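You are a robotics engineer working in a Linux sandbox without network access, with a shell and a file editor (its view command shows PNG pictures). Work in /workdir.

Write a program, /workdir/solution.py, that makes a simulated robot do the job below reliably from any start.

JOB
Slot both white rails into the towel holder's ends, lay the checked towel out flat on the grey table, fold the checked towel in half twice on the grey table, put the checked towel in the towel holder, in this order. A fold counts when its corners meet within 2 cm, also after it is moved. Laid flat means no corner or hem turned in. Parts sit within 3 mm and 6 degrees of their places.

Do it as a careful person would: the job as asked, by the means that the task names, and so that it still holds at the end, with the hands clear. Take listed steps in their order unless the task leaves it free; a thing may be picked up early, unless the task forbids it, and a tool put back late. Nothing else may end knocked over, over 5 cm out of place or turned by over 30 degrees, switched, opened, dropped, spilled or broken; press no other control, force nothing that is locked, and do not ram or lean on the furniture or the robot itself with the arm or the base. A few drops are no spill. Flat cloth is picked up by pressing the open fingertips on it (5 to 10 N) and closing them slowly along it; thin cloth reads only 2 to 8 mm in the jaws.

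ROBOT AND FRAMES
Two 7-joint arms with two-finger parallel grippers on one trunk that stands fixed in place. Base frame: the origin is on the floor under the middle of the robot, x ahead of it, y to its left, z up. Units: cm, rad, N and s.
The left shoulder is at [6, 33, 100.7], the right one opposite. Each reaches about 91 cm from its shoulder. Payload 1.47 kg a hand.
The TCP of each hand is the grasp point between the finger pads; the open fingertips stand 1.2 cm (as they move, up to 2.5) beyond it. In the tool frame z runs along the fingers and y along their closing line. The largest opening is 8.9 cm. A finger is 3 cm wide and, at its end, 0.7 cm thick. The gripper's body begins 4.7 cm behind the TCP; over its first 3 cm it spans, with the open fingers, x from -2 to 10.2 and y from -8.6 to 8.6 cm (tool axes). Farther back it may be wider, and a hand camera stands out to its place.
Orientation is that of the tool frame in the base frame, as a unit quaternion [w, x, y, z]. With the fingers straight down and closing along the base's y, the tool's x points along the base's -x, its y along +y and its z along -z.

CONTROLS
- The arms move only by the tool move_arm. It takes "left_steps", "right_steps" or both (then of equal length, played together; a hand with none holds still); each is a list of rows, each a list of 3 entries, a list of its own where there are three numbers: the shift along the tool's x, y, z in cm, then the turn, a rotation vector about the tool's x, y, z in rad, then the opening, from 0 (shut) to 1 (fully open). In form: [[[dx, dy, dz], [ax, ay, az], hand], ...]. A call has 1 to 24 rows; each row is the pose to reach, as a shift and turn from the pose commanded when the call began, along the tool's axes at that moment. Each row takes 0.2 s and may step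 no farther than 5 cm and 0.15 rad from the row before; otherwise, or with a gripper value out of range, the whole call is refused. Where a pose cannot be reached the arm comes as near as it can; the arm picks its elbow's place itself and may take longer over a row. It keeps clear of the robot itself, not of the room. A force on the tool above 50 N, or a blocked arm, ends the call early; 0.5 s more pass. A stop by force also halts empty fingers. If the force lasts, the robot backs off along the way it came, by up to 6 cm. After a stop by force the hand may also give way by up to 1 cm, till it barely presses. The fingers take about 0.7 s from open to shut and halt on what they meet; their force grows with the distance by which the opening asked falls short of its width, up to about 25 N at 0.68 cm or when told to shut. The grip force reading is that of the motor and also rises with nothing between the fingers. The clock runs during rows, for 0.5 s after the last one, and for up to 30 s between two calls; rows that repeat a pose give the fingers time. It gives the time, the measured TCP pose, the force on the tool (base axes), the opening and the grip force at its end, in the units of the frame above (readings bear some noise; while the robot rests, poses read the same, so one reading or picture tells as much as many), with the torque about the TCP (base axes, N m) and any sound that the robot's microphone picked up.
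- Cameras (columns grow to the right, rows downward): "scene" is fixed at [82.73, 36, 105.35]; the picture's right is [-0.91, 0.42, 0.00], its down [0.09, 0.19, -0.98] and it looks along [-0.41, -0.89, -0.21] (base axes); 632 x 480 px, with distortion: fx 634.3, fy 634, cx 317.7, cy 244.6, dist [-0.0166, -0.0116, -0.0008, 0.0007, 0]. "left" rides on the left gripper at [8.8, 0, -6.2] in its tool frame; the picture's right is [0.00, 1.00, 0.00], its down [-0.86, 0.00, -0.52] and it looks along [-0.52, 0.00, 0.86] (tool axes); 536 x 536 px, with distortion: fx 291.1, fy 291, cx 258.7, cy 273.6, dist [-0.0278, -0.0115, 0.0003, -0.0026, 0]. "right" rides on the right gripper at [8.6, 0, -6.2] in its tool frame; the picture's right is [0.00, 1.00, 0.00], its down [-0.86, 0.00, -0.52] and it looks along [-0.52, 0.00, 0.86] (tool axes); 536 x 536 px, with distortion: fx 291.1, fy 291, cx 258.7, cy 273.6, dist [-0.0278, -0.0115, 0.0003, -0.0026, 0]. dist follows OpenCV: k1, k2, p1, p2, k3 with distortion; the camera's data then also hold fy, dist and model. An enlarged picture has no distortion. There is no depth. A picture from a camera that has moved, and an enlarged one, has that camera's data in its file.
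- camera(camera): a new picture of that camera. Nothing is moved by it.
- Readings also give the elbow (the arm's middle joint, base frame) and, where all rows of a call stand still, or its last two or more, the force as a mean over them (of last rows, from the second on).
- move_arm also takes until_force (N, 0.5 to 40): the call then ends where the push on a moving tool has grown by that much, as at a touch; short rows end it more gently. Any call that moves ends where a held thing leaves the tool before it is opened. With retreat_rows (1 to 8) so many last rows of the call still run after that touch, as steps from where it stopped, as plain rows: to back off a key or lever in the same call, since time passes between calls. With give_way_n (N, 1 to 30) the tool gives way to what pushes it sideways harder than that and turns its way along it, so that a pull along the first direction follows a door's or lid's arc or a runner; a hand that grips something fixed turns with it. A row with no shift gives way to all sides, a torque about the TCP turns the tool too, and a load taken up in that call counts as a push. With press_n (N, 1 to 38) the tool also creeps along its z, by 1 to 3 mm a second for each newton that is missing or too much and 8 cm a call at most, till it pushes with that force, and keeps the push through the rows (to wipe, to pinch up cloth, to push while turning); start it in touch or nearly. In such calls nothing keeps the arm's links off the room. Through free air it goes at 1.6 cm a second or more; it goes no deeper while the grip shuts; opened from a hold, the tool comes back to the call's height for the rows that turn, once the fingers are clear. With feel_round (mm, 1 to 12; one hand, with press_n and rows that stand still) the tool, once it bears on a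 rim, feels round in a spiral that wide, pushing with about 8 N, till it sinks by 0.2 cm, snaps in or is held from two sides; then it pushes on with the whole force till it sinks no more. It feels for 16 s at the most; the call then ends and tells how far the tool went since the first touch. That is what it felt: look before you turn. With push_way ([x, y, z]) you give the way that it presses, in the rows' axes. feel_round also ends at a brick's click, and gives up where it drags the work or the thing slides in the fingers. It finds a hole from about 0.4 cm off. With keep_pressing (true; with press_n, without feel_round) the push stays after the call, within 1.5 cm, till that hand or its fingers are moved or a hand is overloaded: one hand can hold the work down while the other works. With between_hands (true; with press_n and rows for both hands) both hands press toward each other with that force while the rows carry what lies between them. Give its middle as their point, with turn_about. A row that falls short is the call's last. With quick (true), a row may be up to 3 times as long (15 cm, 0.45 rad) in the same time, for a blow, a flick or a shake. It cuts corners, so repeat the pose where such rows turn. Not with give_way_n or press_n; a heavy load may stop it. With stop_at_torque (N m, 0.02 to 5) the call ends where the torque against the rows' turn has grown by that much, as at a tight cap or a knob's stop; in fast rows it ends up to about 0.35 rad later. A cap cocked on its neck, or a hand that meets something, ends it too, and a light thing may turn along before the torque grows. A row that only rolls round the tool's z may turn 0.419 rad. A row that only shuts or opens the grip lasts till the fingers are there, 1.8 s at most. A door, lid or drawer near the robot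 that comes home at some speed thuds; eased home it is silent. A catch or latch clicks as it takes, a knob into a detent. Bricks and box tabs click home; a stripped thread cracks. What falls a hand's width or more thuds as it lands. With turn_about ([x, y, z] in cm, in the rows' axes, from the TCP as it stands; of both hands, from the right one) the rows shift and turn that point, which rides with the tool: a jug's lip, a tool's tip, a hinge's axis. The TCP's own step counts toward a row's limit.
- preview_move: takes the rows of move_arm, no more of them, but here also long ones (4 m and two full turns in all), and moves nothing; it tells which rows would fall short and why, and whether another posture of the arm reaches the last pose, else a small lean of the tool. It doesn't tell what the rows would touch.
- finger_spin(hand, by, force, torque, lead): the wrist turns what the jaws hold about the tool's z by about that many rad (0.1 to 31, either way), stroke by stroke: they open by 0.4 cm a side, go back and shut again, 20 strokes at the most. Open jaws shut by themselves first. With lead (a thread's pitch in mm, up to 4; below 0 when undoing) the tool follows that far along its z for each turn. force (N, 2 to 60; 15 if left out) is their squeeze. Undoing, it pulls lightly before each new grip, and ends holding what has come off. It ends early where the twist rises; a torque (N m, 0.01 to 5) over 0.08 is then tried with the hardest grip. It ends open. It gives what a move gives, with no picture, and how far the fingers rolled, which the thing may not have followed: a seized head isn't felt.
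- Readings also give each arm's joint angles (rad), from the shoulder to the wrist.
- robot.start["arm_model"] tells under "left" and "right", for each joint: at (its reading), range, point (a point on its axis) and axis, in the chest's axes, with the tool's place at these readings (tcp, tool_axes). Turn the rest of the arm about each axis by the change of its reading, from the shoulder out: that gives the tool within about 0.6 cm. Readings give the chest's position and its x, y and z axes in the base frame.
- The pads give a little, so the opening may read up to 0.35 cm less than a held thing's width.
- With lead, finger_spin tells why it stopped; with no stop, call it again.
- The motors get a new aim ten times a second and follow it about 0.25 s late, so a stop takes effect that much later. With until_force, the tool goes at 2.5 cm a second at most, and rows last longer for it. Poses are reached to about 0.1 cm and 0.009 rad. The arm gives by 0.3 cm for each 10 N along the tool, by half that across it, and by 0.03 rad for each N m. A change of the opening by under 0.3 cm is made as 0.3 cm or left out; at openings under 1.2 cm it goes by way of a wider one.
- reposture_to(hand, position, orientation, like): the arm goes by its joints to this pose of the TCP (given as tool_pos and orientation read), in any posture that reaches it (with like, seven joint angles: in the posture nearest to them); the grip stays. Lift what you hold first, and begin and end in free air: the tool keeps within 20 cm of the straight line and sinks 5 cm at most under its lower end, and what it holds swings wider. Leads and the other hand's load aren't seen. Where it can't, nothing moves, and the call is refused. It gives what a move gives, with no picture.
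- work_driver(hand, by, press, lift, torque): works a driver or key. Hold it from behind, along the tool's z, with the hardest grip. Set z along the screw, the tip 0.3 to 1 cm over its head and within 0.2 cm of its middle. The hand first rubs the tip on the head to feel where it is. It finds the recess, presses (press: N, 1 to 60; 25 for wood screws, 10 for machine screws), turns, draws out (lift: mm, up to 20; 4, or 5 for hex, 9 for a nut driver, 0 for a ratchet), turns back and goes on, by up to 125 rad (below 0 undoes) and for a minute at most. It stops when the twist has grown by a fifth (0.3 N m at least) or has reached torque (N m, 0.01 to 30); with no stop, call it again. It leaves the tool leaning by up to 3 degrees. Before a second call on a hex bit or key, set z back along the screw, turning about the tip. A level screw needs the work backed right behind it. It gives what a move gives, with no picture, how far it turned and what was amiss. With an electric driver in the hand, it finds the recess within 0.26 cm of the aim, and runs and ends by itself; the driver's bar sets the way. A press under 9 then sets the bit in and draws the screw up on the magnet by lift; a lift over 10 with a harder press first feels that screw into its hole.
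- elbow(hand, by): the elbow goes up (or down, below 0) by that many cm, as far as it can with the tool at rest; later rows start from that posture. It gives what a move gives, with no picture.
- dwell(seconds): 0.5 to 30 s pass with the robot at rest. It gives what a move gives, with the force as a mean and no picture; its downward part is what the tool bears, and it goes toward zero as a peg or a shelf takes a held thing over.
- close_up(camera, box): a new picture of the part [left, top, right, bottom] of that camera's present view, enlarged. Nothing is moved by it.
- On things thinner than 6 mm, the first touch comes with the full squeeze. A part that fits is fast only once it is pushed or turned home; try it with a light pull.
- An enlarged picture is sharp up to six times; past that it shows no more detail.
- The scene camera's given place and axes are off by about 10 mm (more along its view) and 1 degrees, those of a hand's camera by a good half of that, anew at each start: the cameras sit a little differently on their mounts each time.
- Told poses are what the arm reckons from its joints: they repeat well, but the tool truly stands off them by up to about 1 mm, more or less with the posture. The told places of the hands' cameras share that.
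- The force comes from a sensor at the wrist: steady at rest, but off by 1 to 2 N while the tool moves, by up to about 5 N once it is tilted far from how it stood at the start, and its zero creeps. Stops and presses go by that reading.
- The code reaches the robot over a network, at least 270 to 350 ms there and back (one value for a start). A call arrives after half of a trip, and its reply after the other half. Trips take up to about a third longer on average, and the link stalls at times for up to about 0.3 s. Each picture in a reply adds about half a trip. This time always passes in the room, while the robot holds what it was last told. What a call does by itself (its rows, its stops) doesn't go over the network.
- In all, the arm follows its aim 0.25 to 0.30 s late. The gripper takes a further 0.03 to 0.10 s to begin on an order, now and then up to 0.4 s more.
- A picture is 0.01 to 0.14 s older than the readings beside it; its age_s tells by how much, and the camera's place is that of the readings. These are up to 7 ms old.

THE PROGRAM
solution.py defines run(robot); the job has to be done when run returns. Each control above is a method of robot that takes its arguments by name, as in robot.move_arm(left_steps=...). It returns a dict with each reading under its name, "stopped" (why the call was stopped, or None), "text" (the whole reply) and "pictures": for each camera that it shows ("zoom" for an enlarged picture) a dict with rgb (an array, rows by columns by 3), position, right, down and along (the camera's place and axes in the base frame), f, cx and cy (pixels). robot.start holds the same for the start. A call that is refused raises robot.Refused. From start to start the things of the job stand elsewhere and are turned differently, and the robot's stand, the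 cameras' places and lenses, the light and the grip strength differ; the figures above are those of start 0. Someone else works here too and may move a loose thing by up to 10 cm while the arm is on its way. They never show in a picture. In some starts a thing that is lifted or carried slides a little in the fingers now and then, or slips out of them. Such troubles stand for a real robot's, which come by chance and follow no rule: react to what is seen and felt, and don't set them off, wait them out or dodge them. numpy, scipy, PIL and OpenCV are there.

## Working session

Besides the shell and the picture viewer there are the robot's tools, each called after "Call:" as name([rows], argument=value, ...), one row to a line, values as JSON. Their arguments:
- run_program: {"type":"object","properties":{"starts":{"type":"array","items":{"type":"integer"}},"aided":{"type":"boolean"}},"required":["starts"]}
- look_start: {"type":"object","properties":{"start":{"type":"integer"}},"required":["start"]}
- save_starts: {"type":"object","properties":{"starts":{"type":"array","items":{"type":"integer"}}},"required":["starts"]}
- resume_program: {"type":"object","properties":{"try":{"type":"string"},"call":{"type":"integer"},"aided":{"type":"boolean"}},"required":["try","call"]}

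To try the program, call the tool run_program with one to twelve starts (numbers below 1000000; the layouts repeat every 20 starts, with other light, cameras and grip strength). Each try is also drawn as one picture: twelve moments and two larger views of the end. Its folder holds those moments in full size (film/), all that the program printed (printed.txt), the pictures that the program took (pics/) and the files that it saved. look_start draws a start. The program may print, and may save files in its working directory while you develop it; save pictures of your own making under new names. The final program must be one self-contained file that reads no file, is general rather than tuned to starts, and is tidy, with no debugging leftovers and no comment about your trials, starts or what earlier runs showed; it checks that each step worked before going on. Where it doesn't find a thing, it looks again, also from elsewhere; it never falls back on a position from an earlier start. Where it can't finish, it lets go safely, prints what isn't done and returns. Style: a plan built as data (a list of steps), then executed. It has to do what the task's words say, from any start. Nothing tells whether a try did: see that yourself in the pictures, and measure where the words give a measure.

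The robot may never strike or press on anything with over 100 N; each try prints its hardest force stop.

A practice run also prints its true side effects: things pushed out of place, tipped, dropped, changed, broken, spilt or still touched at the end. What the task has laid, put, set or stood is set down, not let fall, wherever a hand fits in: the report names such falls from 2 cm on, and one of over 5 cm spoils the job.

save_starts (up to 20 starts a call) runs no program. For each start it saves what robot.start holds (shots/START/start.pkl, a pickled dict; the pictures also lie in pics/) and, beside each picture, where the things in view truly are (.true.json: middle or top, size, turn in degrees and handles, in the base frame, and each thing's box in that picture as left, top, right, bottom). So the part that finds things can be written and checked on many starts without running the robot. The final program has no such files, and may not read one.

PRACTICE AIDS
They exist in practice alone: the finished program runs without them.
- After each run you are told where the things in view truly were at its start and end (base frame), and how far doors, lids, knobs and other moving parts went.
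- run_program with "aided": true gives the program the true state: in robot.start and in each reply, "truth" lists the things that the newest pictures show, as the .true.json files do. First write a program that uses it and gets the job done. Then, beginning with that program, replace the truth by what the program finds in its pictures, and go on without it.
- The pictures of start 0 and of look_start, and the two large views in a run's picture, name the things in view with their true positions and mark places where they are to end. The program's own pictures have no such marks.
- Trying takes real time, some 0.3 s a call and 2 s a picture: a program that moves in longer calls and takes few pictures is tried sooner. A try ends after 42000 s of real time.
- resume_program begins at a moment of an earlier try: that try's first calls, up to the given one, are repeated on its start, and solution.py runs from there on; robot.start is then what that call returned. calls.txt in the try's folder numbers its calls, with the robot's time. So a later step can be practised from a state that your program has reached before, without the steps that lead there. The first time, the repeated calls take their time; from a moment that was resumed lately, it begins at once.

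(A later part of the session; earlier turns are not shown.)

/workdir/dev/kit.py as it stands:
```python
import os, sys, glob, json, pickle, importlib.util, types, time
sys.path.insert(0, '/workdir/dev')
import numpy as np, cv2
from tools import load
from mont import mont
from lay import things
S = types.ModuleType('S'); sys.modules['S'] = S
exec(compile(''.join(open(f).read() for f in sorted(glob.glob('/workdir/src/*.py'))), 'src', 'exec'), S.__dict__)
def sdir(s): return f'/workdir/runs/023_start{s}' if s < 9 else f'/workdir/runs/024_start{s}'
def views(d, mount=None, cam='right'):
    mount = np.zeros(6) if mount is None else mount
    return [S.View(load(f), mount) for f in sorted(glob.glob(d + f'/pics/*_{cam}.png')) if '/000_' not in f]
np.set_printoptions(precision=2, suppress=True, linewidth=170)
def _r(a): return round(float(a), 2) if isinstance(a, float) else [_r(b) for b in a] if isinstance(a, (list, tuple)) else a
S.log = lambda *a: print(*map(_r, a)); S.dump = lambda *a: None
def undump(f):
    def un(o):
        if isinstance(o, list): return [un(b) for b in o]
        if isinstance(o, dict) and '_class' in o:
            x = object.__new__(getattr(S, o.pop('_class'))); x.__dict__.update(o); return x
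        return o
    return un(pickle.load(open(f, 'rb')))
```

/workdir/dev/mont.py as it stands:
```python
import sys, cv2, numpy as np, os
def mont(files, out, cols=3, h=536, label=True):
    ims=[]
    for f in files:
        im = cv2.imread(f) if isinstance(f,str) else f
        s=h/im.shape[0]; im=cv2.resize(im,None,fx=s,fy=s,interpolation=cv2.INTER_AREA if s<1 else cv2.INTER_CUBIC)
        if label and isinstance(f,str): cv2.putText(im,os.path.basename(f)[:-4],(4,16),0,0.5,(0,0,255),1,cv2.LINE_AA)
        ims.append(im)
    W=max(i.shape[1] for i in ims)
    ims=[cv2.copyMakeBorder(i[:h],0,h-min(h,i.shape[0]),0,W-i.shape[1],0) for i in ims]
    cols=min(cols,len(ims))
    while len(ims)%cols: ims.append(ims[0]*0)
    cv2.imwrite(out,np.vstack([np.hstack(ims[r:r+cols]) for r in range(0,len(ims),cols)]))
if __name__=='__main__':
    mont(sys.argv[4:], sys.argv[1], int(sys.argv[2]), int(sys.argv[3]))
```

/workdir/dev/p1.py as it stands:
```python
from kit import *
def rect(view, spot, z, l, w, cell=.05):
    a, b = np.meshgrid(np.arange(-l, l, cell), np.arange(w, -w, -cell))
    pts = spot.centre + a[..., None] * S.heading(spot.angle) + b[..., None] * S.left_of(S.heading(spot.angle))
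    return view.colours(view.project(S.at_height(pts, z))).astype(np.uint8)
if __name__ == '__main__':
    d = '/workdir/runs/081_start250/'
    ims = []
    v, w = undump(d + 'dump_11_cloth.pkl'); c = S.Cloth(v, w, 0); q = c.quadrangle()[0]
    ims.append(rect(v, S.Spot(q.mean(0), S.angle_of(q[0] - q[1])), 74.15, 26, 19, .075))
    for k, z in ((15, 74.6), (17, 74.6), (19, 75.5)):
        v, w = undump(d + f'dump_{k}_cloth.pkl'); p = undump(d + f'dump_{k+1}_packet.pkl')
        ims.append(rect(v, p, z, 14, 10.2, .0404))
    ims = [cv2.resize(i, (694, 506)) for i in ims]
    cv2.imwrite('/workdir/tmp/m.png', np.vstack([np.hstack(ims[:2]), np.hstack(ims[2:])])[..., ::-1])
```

```bash
cd /workdir/dev; python3 r6.py 081_start242 081_start245 084_start285 078_start227 084_start286 084_start288 081_start250 078_start235 084_start294 && echo ok
```

```text
081_start242 pinch [['right', [ 0.   -9.85]
081_start245 pinch [['right', [ 0.14 -9.77]
084_start285 pinch [['right', [  0.06 -10.23]
078_start227 pinch [['right', [-0.11 -9.68]
078_start227 pinch [['left',  [ 0.2  10.02]
084_start286 pinch [['right', [-0.15 -9.98]
084_start288 pinch [['right', [ -0.13 -10.12]
084_start288 pinch [['left',  [ 0.17 10.61]
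081_start250 pinch [['right', [ 0.09 -9.76]
081_start250 pinch [['left',  [ 0.16 10.03]
078_start235 pinch [['right', [ 0.04 -9.61]
078_start235 pinch [['left',  [0.15 9.94]
084_start294 pinch [['right', [  0.   -10.09]
084_start294 pinch [['left',  [ 0.02 10.34]
084_start294 pinch [['left',  [ 0.08 10.35]
ok
```

View /workdir/tmp/m.png

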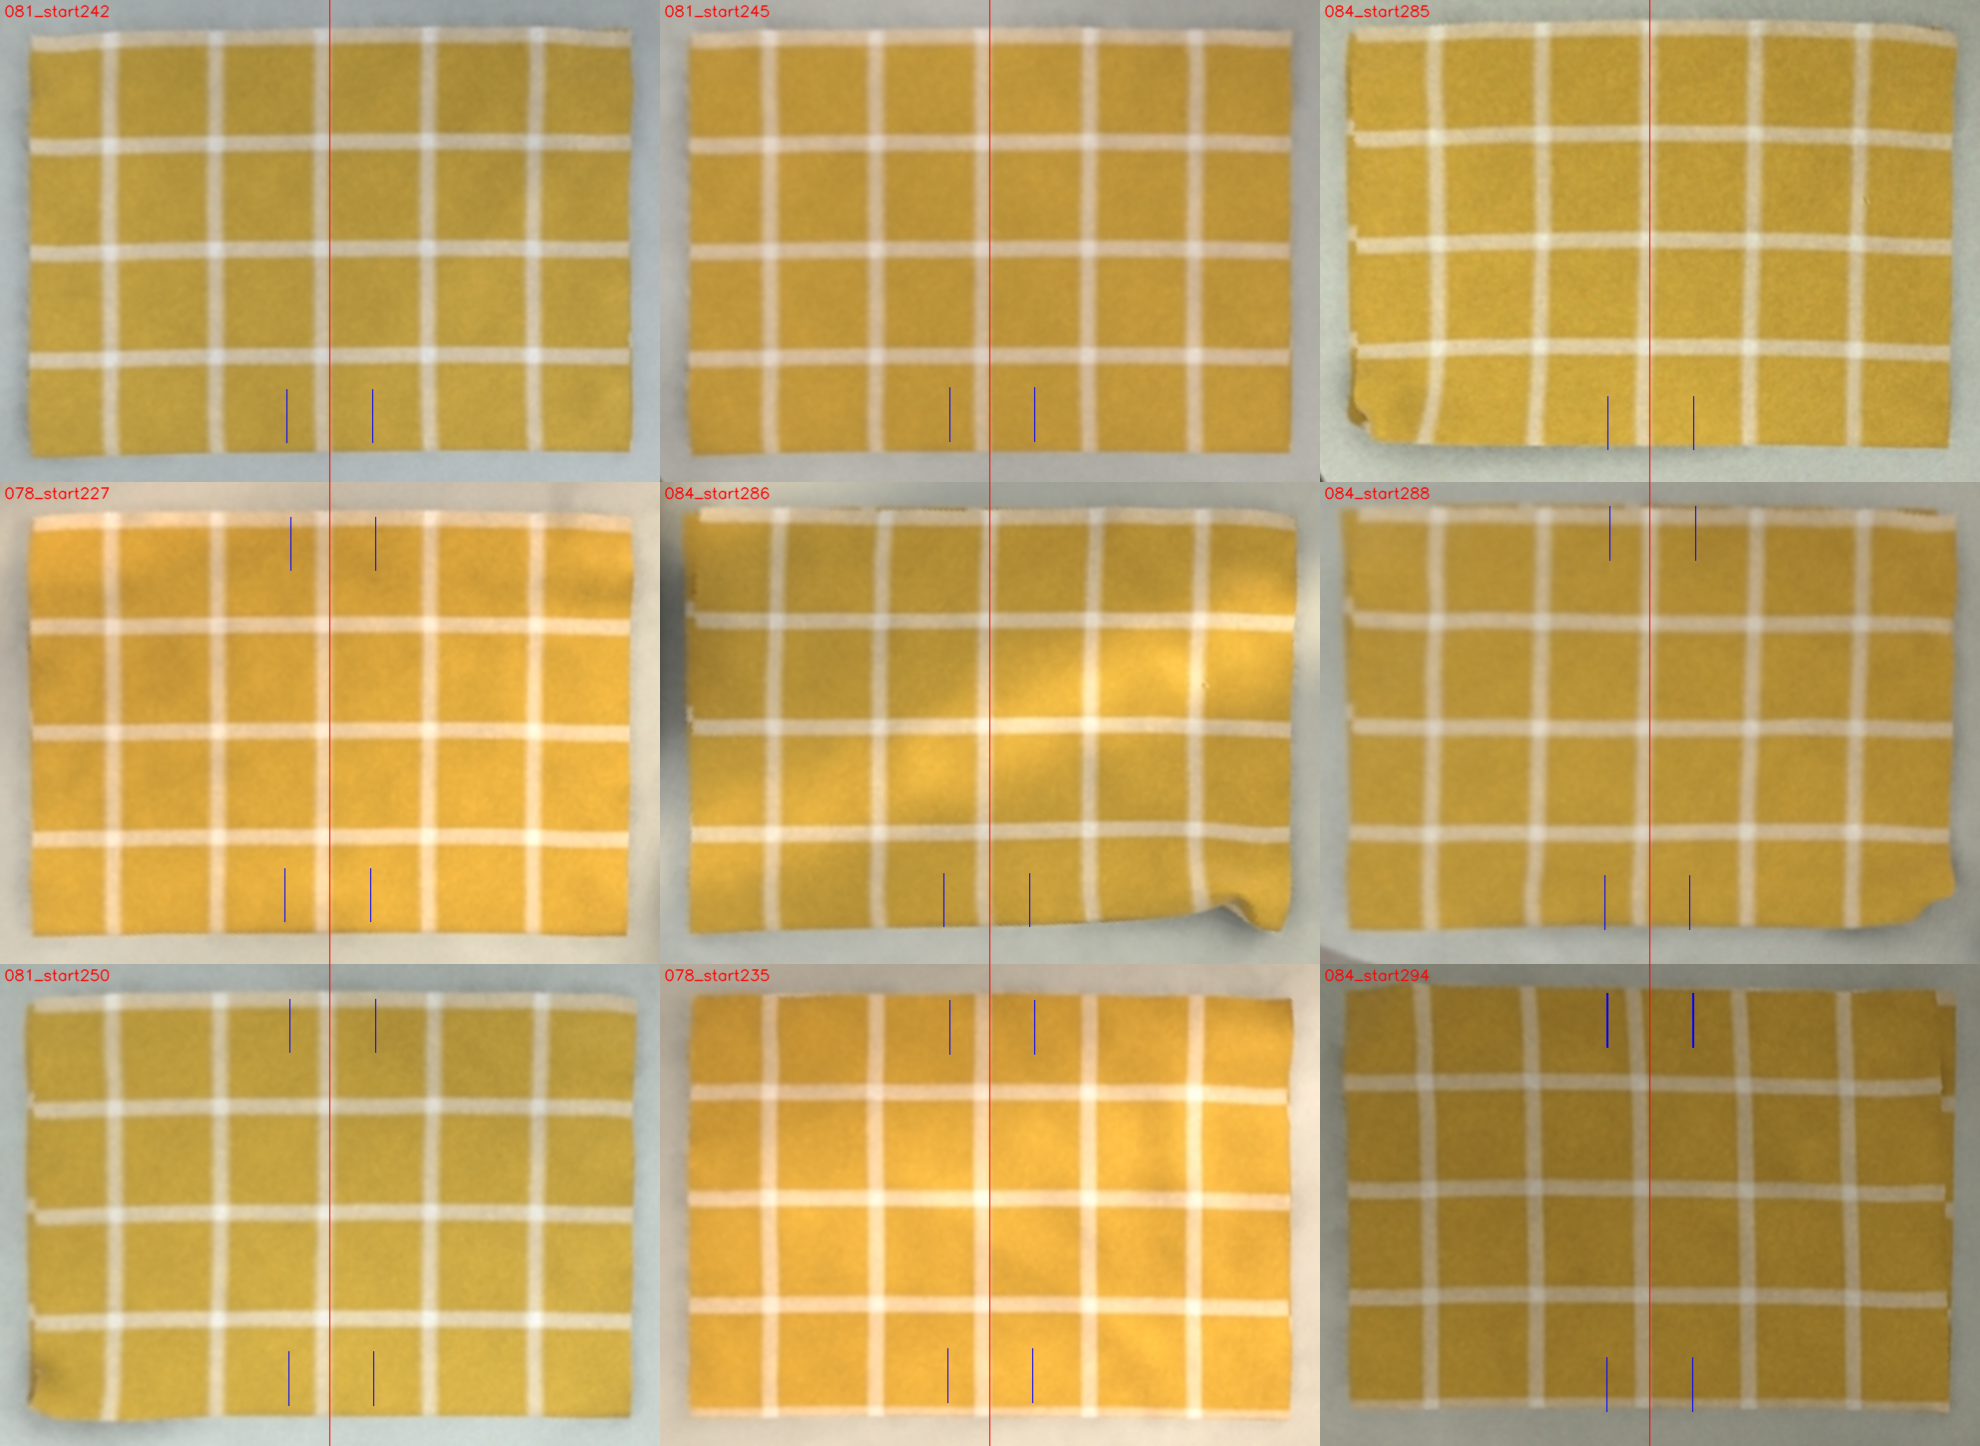

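```bash
cd /workdir; grep -h -E '^scoop' runs/0{78,81,82,84}*/log.txt | cut -c1-150; echo; sed -n '/STEP look at the holder again/,/STEP take the opposite/p' runs/084_start283/log.txt | cut -c1-220 | head -40; cd dev; python3 fl.py 084 | cut -c1-200
```

```text
scooping [45.26 -2.37 74.3 ] 1.33 [-0.7 -4.3  6.7] [-0.01  0.22]
scoop [45.21 -2.1  74.21] 0.72
scooping [ 74.09 -29.5   74.36] 1.51 [-0.6 -1.8  6.2] [0.08 0.21]
scoop [ 74.25 -29.03  74.57] 0.89
scooping [ 44.06 -23.64  74.31] 1.49 [-0.9 -5.1  7.7] [-0.04  0.22]
scoop [ 44.02 -23.53  74.27] 1.36
scooping [ 38.55 -33.41  74.34] 1.4 [-0.1 -1.2  6.5] [-0.07  0.22]
scoop [ 38.56 -33.39  74.39] 0.84
scooping [ 47.86 -22.12  74.29] 1.39 [ 1.2 -3.3  5.7] [-0.06  0.21]
scoop [ 47.86 -21.79  74.49] 0.88
scooping [ 70.16 -13.34  74.37] 1.52 [-1.7 -3.   6.9] [0.11 0.2 ]
scoop [ 70.23 -13.24  74.35] 1.32
scooping [ 70.29 -13.3   74.36] 1.47 [-1.8 -2.9  6.5] [0.11 0.19]
scoop [ 70.32 -13.25  74.37] 1.32
scooping [ 70.49 -13.48  74.26] 1.32 [-2.1 -2.7  6.5] [0.11 0.2 ]
scoop [ 70.52 -13.32  74.17] 0.64
scooping [ 44.46 -23.12  74.38] 1.35 [-1.3 -3.7  6.1] [-0.04  0.21]
scoop [ 44.45 -23.06  74.36] 1.25

STEP look at the holder again 500.5
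  end -1 0.98 0.68513227 0.45442238 0.93 [0.03 0.08 0.  ] -0.09
  end 1 1.0 0.6934465 0.45442238 0.9 [-0.    0.04  0.  ] 0.04
inspect 0.69 [ 49.61 -47.53  74.  ] [-1, 1] []
STEP see that the second fold meets 502.9
cloth [55.16 -8.96] 405.19 [0.3, 0.3, 0.3, 0.6]
folded [23.54 16.53 23.63 17.37] 0.82 [23.91, 17.66] [ 46.51   2.79  46.89 -20.74  63.42 -20.89  63.88   2.74]
   TRUTH [[-0.2, 0.4, 0.8], [-0.6, 0.2, 0.1], [0.3, -0.0, 0.1], [0.6, -0.5, 0.6]] [63.42  2.12] 0.27 76.2 pairs [1.2 0.9 0.8 0.8 0.9 1.5]
notch 0.6
STEP slide the folded towel up to the holder 511.6
route [ 49.61 -47.53] 102.37 0.0 [ 42.54 -15.3 ] 0.0
at gate? [3.42, -13.69] -0.22
slid [ 43.44 -18.67  74.3 ] [0.6 1.3 3.4] [-0.  0.]
cloth [ 42.69 -15.06] 404.17 [0.2, 0.3, 0.5, 0.6]
folded [23.66 17.29 23.51 16.49] 0.86 [23.92, 17.62] [ 53.25 -24.98  48.69  -1.76  31.78  -5.41  37.1  -28.31]
   TRUTH [[-0.4, 0.3, 0.8], [-0.6, 0.1, 0.1], [0.3, -0.0, 0.1], [0.7, -0.3, 0.6]] [48.3  -2.47] 0.27 76.1 pairs [1.3 0.9 0.8 0.7 1.  1.4]
notch 0.3
at gate? [0.14, -0.2] -0.0
STEP gather its closed edge 532.6
scooping [ 44.46 -23.12  74.38] 1.35 [-1.3 -3.7  6.1] [-0.04  0.21]
scoop [ 44.45 -23.06  74.36] 1.25
   TRUTH [[-0.3, 0.3, 0.8], [-0.6, 0.0, 0.1], [0.3, 0.0, 0.1], [0.7, -0.4, 0.6]] [48.12 -2.33] 0.24 78.3 pairs [1.2 0.9 0.8 0.8 1.  1.4]
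TROUBLE Missed('the jaws did not catch the layers of the folded towel neatly')
REPOSTURE right 557.5 [ 21.04 -65.89 108.08] [-2.4, 1.35, 2.35, 1.98, -0.98, 2.14, -0.14]
   -> 562.1 [ 21.04 -65.9  107.98] [-0.27, -0.54, -0.66, 2.09, -0.32, 1.49, -0.83]
STEP see that the second fold meets 562.1
cloth [ 42.48 -13.96] 398.45 [0.3, 0.4, 0.5, 0.6]
folded [23.56 17.56 23.34 15.98] 0.8 [24.11, 17.65] [ 52.88 -23.96  48.54  -0.81  31.37  -4.53  37.22 -27.13]
   TRUTH [[-0.3, 0.2, 0.9], [-0.6, 0.1, 0.1], [0.3, 0.1, 0.1], [0.7, -0.3, 0.5]] [48.02 -1.47] 0.26 75.7 pairs [1.2 0.9 0.9 0.7 1.  1.4]
TROUBLE Trouble("the towel's corners do not meet")
REPOSTURE right 572.6 [ 20.89 -66.   107.9 ] [-1.98, 1.67, 2.61, 1.92, -1.18, 2.57, 0.1]
   -> 577.2 [ 21.   -65.98 108.03] [-0.27, -0.53, -0.66, 2.09, -0.32, 1.49, -0.83]
STEP take the towel by a corner 577.2
cloth [ 42.55 -13.9 ] 408.93 [0.2, 0.3, 0.5, 0.6]
grip left 0.64 [ 49.44 -23.08] 1.69 3.92
pinch [['left', array([ 49.73, -23.27,  74.66]), 0.75, 6.9, array([ 0.01, -0.01])]]
cloth [ 42.83 -14.49] 407.46 [0.3, 0.4, 0.4, 0.4]
grip left 1.05 [35.31 -5.97] 1.75 0.76
pinch [['left', array([35.36, -6.07, 74.48]), 0.25, 6.7, array([0.01, 0.  ])]]
STEP take the opposite corner 635.0
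084_start280 536.4 [33/34 o0.6 z3.6 w32/33] RELAY (0.25,0.28) [40/44 o0.9 z1.9 w33/34] sm [42/46 o0.93 z1.8 w33/33] sm [42/46 o0.92 z1.7 w33/33] [42/46 o0.92 z1.7 w33/33] RELAY BACK RELAY (0.45,0.59) 
084_start281 530.1 [27/27 o0.4 z4.0 w14/14] => take the towel  552.3
084_start281 698.9 [11/34 o0.35 z4.8 w16/31] => take the towel  713.0
084_start282 259.4 [34/33 o0.64 z3.2 w32/32] RELAY (0.24,0.44) [48/43 o0.98 z1.1 w32/33] sm [47/48 o1.0 z1.1 w32/33] sm [47/48 o1.0 z1.1 w32/33] [47/48 o1.0 z1.1 w32/33] RELAY BACK RELAY (0.24,0.4) [3
084_start283 276.3 [36/40 o0.79 z3.6 w33/29] RELAY (0.35,0.45) [47/46 o0.98 z1.4 w33/33] sm [48/47 o1.0 z0.8 w33/33] => pinch its middl 377.8
084_start285 309.9 [33/33 o0.66 z3.4 w33/31] RELAY (0.24,0.29) [44/43 o0.94 z1.1 w33/33] sm [47/47 o1.0 z0.6 w33/33] => pinch its middl 411.5
084_start285 551.4 [34/31 o0.49 z2.3 w34/33] => take the towel  564.8
084_start285 711.4 [28/24 o0.38 z5.2 w27/27] => take the towel  728.5
084_start286 313.4 [34/33 o0.71 z3.2 w33/31] RELAY (0.23,0.23) [47/44 o0.95 z1.8 w33/32] sm [47/47 o1.0 z1.4 w33/32] sm [47/47 o1.0 z1.4 w33/32] [47/47 o1.0 z1.3 w33/33] => pinch its middl 469.8
084_start286 603.6 [35/29 o0.48 z2.7 w33/32] RELAY (0.71,0.6) [29/34 o0.43 z3.3 w33/23] sm [31/34 o0.47 z3.6 w33/25] sm => take the towel  733.8
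084_start287 547.8 [34/32 o0.6 z3.5 w32/31] RELAY (0.22,0.22) [39/37 o0.83 z1.7 w32/33] BACK [35/34 o0.77 z0.9 w33/33] sm [47/48 o1.0 z0.9 w33/33] => pinch its middl 687.3
084_start288 319.5 [35/33 o0.63 z3.1 w33/32] RELAY (0.44,0.56) [45/38 o0.87 z2.8 w33/33] sm [47/47 o1.0 z0.7 w33/33] => pinch its middl 426.7
084_start290 266.5 [33/34 o0.7 z1.9 w33/33] RELAY (0.43,0.6) [47/47 o0.98 z1.0 w33/33] sm [47/47 o1.0 z0.7 w33/34] => pinch its middl 375.2
084_start293 429.1 [34/34 o0.58 z3.8 w33/26] RELAY (0.24,0.48) => take the towel  497.7
084_start293 679.2 [32/24 o0.48 z5.2 w28/26] => take the towel  693.4
084_start294 307.6 [37/35 o0.75 z3.3 w32/27] RELAY (0.26,0.32) [47/46 o0.98 z1.2 w32/33] sm [48/47 o1.0 z0.7 w32/33] sm [48/47 o1.0 z0.7 w32/33] [48/47 o1.0 z0.7 w32/33] RELAY BACK RELAY (0.26,0.45) [
084_start297 302.5 [36/39 o0.77 z3.5 w32/27] RELAY (0.21,0.69) [47/46 o0.96 z1.2 w32/33] sm [47/47 o0.99 z0.9 w33/33] => pinch its middl 402.4
```

```bash
cd /workdir; wc -l src/*; cat src/70_folds.py
```

```text
    76 src/00_head.py
   249 src/10_arms.py
   146 src/20_view.py
   288 src/30_holder.py
   302 src/40_rails.py
   257 src/50_cloth.py
   479 src/60_towel.py
   170 src/70_folds.py
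   162 src/80_stow.py
    92 src/90_plan.py
  2221 total
# ---------------------------------------------------------------- folding the towel

CREASE_GAP, RIDGE_GAPS = 4.8, (4.1, 4.4, 4.8)
HEM_INSET, CLOSED_INSET = 1.8, 1.0
RIDGE_LIFT = 4.0
TWO_LAYERS_PINCHED, TWO_LAYERS_HUNG = (0.36, 1.0), 0.33
BRUSH, LOW_LEAN, RETREAT = 11.0, 0.75, 2.8


@dataclass
class Fold:
    """How a fold is made: the hands pinch the crease at both ends, lift it and lay it down toward the robot.

    turn is the hands' yaw against the way ahead, and landing tells what the place needs where the towel is laid.
    lean is how far the hands lie back as the towel first touches: the less it bends there, the less its layers shift.
    A double towel is laid down in one quick stroke, which gives its layers no time to shift.
    """
    double: bool
    turn: float
    lean: float
    landing: Needs


FIRST_FOLD = Fold(False, PI / 2, 0.6, Needs(
    (0.5, 1.1),
    (("anything", 3.5, (12, 15, 17, 17)), ("low things", 2, (18, 0, 18, 17)), ("tall things", 2, (22, 20, 25, 17))),
    ((SHOULDER["left"], (10, 0), 40, 67), (SHOULDER["right"], (-10, 0), 34, 67), (SHOULDER["right"], (-19, 15), 28, 99),
     (SHOULDER["right"], (-11, -15), 34, 99),
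     (np.zeros(2), (-19, 15), 28, 99), (SHOULDER["left"], (23, 15), 40, 78), (SHOULDER["right"], (23, -15), 40, 78))))
SECOND_FOLD = Fold(True, 3 * PI / 2, 1.4, Needs(
    (-0.35, 0.1),
    (("anything", 5, (9, 15, 14, 12)), ("low things", 2, (20, 0, 13, 13)), ("tall things", 2, (22, 9, 13, 21))),
    ((SHOULDER["left"], (20, 10), 40, 77), (SHOULDER["right"], (20, -10), 40, 77), (SHOULDER["left"], (-8, 10), 50, 99),
     (SHOULDER["right"], (-8, -10), 45, 99), (np.zeros(2), (-8, 0), 46, 99))))

Outline = collections.namedtuple("Outline", "ground distance length width stray taper notch")
HALF = Outline(TABLE_Z + 0.4, 36, 34.8, 25.2, 1.6, 1.5, None)
QUARTER = Outline(TABLE_Z + 0.8, 30, 24.7, 17.85, 1.3, 1.0, 1.65)
STOWED = Outline(FLOOR_Z + 0.8, 30, 25.2, 18.2, 1.5, 1.5, 1.8)


class Folder(TowelHands):
    """Folds the flat towel. packet is where it lies after a fold, facing along the crease to the left."""

    def __init__(self, arms, spreader):
        super().__init__(arms)
        self.spreader = spreader
        self.packet = self.crease = self.half = self.flap = None

    def find_crease(self, fold):
        """Finds the line that halves the towel's long sides; gives where the hands are to pinch it, along those sides."""
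        corners = self.spreader.cloth.quadrangle()[0]
        ends, sides = (corners[[0, 2]] + corners[[1, 3]]) / 2, corners[[0, 3]] - corners[[1, 2]]
        left, right = HEM_INSET, CLOSED_INSET if fold.double else HEM_INSET
        self.crease = Spot(ends.mean(0), nearest_turn(angle_of(ends[1] - ends[0]) - PI / 2, 0)).moved(0, (right - left) / 2)
        self.half = (np.linalg.norm(ends[1] - ends[0]) - left - right) / 2
        self.flap = np.linalg.norm(sides, axis=1).mean() / 2
        self.turns = dict.fromkeys(HANDS, fold.turn + nearest_turn(angle_of(sides.sum(0)) - self.crease.angle, 0))
        log("crease", self.crease.centre, math.degrees(self.crease.angle), "skew", 1000 * (self.turns["left"] - fold.turn))
        self.arms.go(self.pair(self.crease, self.half + 4, 21, gap=CREASE_GAP))
        return {hand: (self.crease.at(0, SIDE[hand] * self.half), self.crease.angle + self.turns[hand]) for hand in HANDS}

    def pinch_single(self):
        self.pinch(self.find_crease(FIRST_FOLD), CREASE_GAP)
        truth('scene')

    def pinch_double(self):
        """Raises a ridge in both layers from the edge where they are joined, and then pinches it at the hems.

        If the lower layer is not caught, the ridge is laid flat again.
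        """
        places = self.find_crease(SECOND_FOLD)
        point, yaw = places["right"]
        self.pinch({"right": places["right"]}, CREASE_GAP)
        span = 2 * self.half - 3
        lifted = self.crease.at(0, span - math.sqrt(span**2 - RIDGE_LIFT**2) - self.half)
        self.move({"right": fingertips_at("right", at_height(lifted, TABLE_Z + 0.3 + RIDGE_LIFT), yaw, 0.0)}, step=1.4)
        if self.arms.width("right") > TWO_LAYERS_HUNG:
            for gap in RIDGE_GAPS:
                with contextlib.suppress(Missed):
                    self.pinch({"left": places["left"]}, gap, *TWO_LAYERS_PINCHED)
                    truth('scene')
                    return
                truth('scene')
        self.move({"right": fingertips_at("right", at_height(point, TABLE_Z + 0.4), yaw, 0.0)}, step=1.4)
        self.unpinch(["right"], CREASE_GAP)
        raise Missed("the jaws do not catch the lower layer")

    def fold_path(self, fold, landing, lean):
        """The legs that carry the hanging towel to a landing, brush it down there, jerk it straight and leave it.

        The jerk takes up the slack that friction would leave in the outer layers. Each stage of the last three
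        is a way ahead of where the crease is to lie, a height and a lean.
        """
        crease, drop, low = self.crease, self.flap - 1.2, min(lean, LOW_LEAN)
        end = landing.moved(-drop / 2)
        start = end.moved(drop + BRUSH + 3)
        carry = [self.pair(Spot(crease.centre + share * (start.centre - crease.centre), crease.angle + share * (start.angle - crease.angle)),
                           self.half, drop + 4) for share in np.linspace(0, 1, 5)] + [self.pair(start, self.half, drop + 4, lean)]
        brush = [(drop + BRUSH + 2, drop + 1.2, lean)]
        jerk = [(3.5, 2, low), (1.5, 1.2, low), (0.5, 1, low), (0, 0.8, low)]
        if fold.double:
            jerk[:0] = [(drop + 2, drop - 5, lean), (9.5, 4, (lean + low) / 2), (7.5, 1.5, low), (7.5, 1.5, low),
                        (10, 2.3, low), (13, 3, low), (13, 3, low)]
        else:
            brush += [(drop + 2, drop - 3.5, lean), (9, 3.5, (lean + low) / 2), (7.5, 1.5, low), (13, 3, low)]
        leave = [(-RETREAT * math.sin(low), 0.35 + RETREAT * math.cos(low), low), (4, 19, low)]
        return carry, *([self.pair(end.moved(ahead), self.half, height, leant, gap) for ahead, height, leant in part]
                        for part, gap in ((brush, 0.0), (jerk, 0.0), (leave, 1.5)))

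    def choose_landing(self, fold):
        """The best place for the folded towel that the arms can follow it to, and the lean that they manage there."""
        landings = list(self.spreader.table.spots(*fold.landing))
        for k, less in sorted(itertools.product(range(len(landings)), range(4)), key=lambda way: way[0] + 5 * way[1]):
            way = landings[k], fold.lean * (1 - 0.15 * less)
            if self.arms.can_go(*itertools.chain(*self.fold_path(fold, *way))):
                return way
        return landings[0], 0.3

    def fold(self, fold):
        """Lifts the pinched crease and lays the towel down."""
        landing, lean = self.choose_landing(fold)
        log("landing", landing.centre, math.degrees(landing.angle), lean)
        carry, brush, jerk, leave = self.fold_path(fold, landing, lean)
        self.move(carry[0], step=2.5)
        truth('scene')
        if fold.double and min(self.arms.width(hand) for hand in HANDS) < TWO_LAYERS_HUNG:
            raise Slipped("the lower layer has left the jaws")
        self.move(*carry[1:], step=2, rest=3)
        self.move(*brush, step=2)
        log("hover", [self.arms.readings[hand + "_joint angles"] for hand in HANDS])
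        truth('scene')
        self.arms.step_through(jerk, quick=True)
        log("laid", [self.arms.readings[hand + "_joint angles"] for hand in HANDS])
        truth('scene')
        self.spreader.where, self.packet = landing.centre, Spot(landing.centre, landing.angle + PI / 2)
        self.arms.holding.clear()
        self.arms.go({hand: self.arms.shifted(hand, 0, 1.5) for hand in HANDS})
        with contextlib.suppress(OutOfReach):
            self.arms.go(leave[0], step=1)
            self.arms.go(leave[1])
        log("left", [self.arms.readings[hand + "_joint angles"] for hand in HANDS])
        self.arms.park()

    def check(self, outline):
        """Sees that the folded towel has no more than the outline that it has when its corners meet."""
        cloth = self.spreader.observe(outline.distance, outline.ground)
        corners, stray = cloth.quadrangle()
        self.packet = Spot(corners.mean(0), nearest_turn(angle_of((corners[[0, 3]] - corners[[1, 2]]).sum(0)), self.packet.angle))
        dump("packet", self.packet)
        sides, (length, width) = side_lengths(corners), cloth.chart.box_round(cloth.mask)[2:]
        log("folded", sides, stray, (length, width), corners.ravel())
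        truth()
        if (stray > outline.stray or length > outline.length or width > outline.width or abs(sides[1] - sides[3]) > outline.taper or
                (outline.notch and self.measure_notch(corners, outline.ground) > outline.notch)):
            raise Trouble("the towel's corners do not meet")
        if outline is not STOWED and self.spreader.table.room(corners, "low things").min() < 0:
            raise Trouble("the folded towel does not lie on the bare table")

    def measure_notch(self, corners, ground):
        """Looks closely at the place where the towel's four corners lie on each other."""
        k = np.argmin(np.linalg.norm(corners - self.packet.at(TOWEL_LENGTH / 4, -TOWEL_WIDTH / 4), axis=1))
        view = self.spreader.eye.look(corners[k], 21)
        dump("corner", (view, corners, k))
        cloth = Cloth(view, corners[k], self.spreader.table.edge, ground)
        notch = cloth.notch(corners[k], [unit(corners[(k + side) % 4] - corners[k]) for side in (-1, 1)])
        log("notch", notch)
        return notch
```

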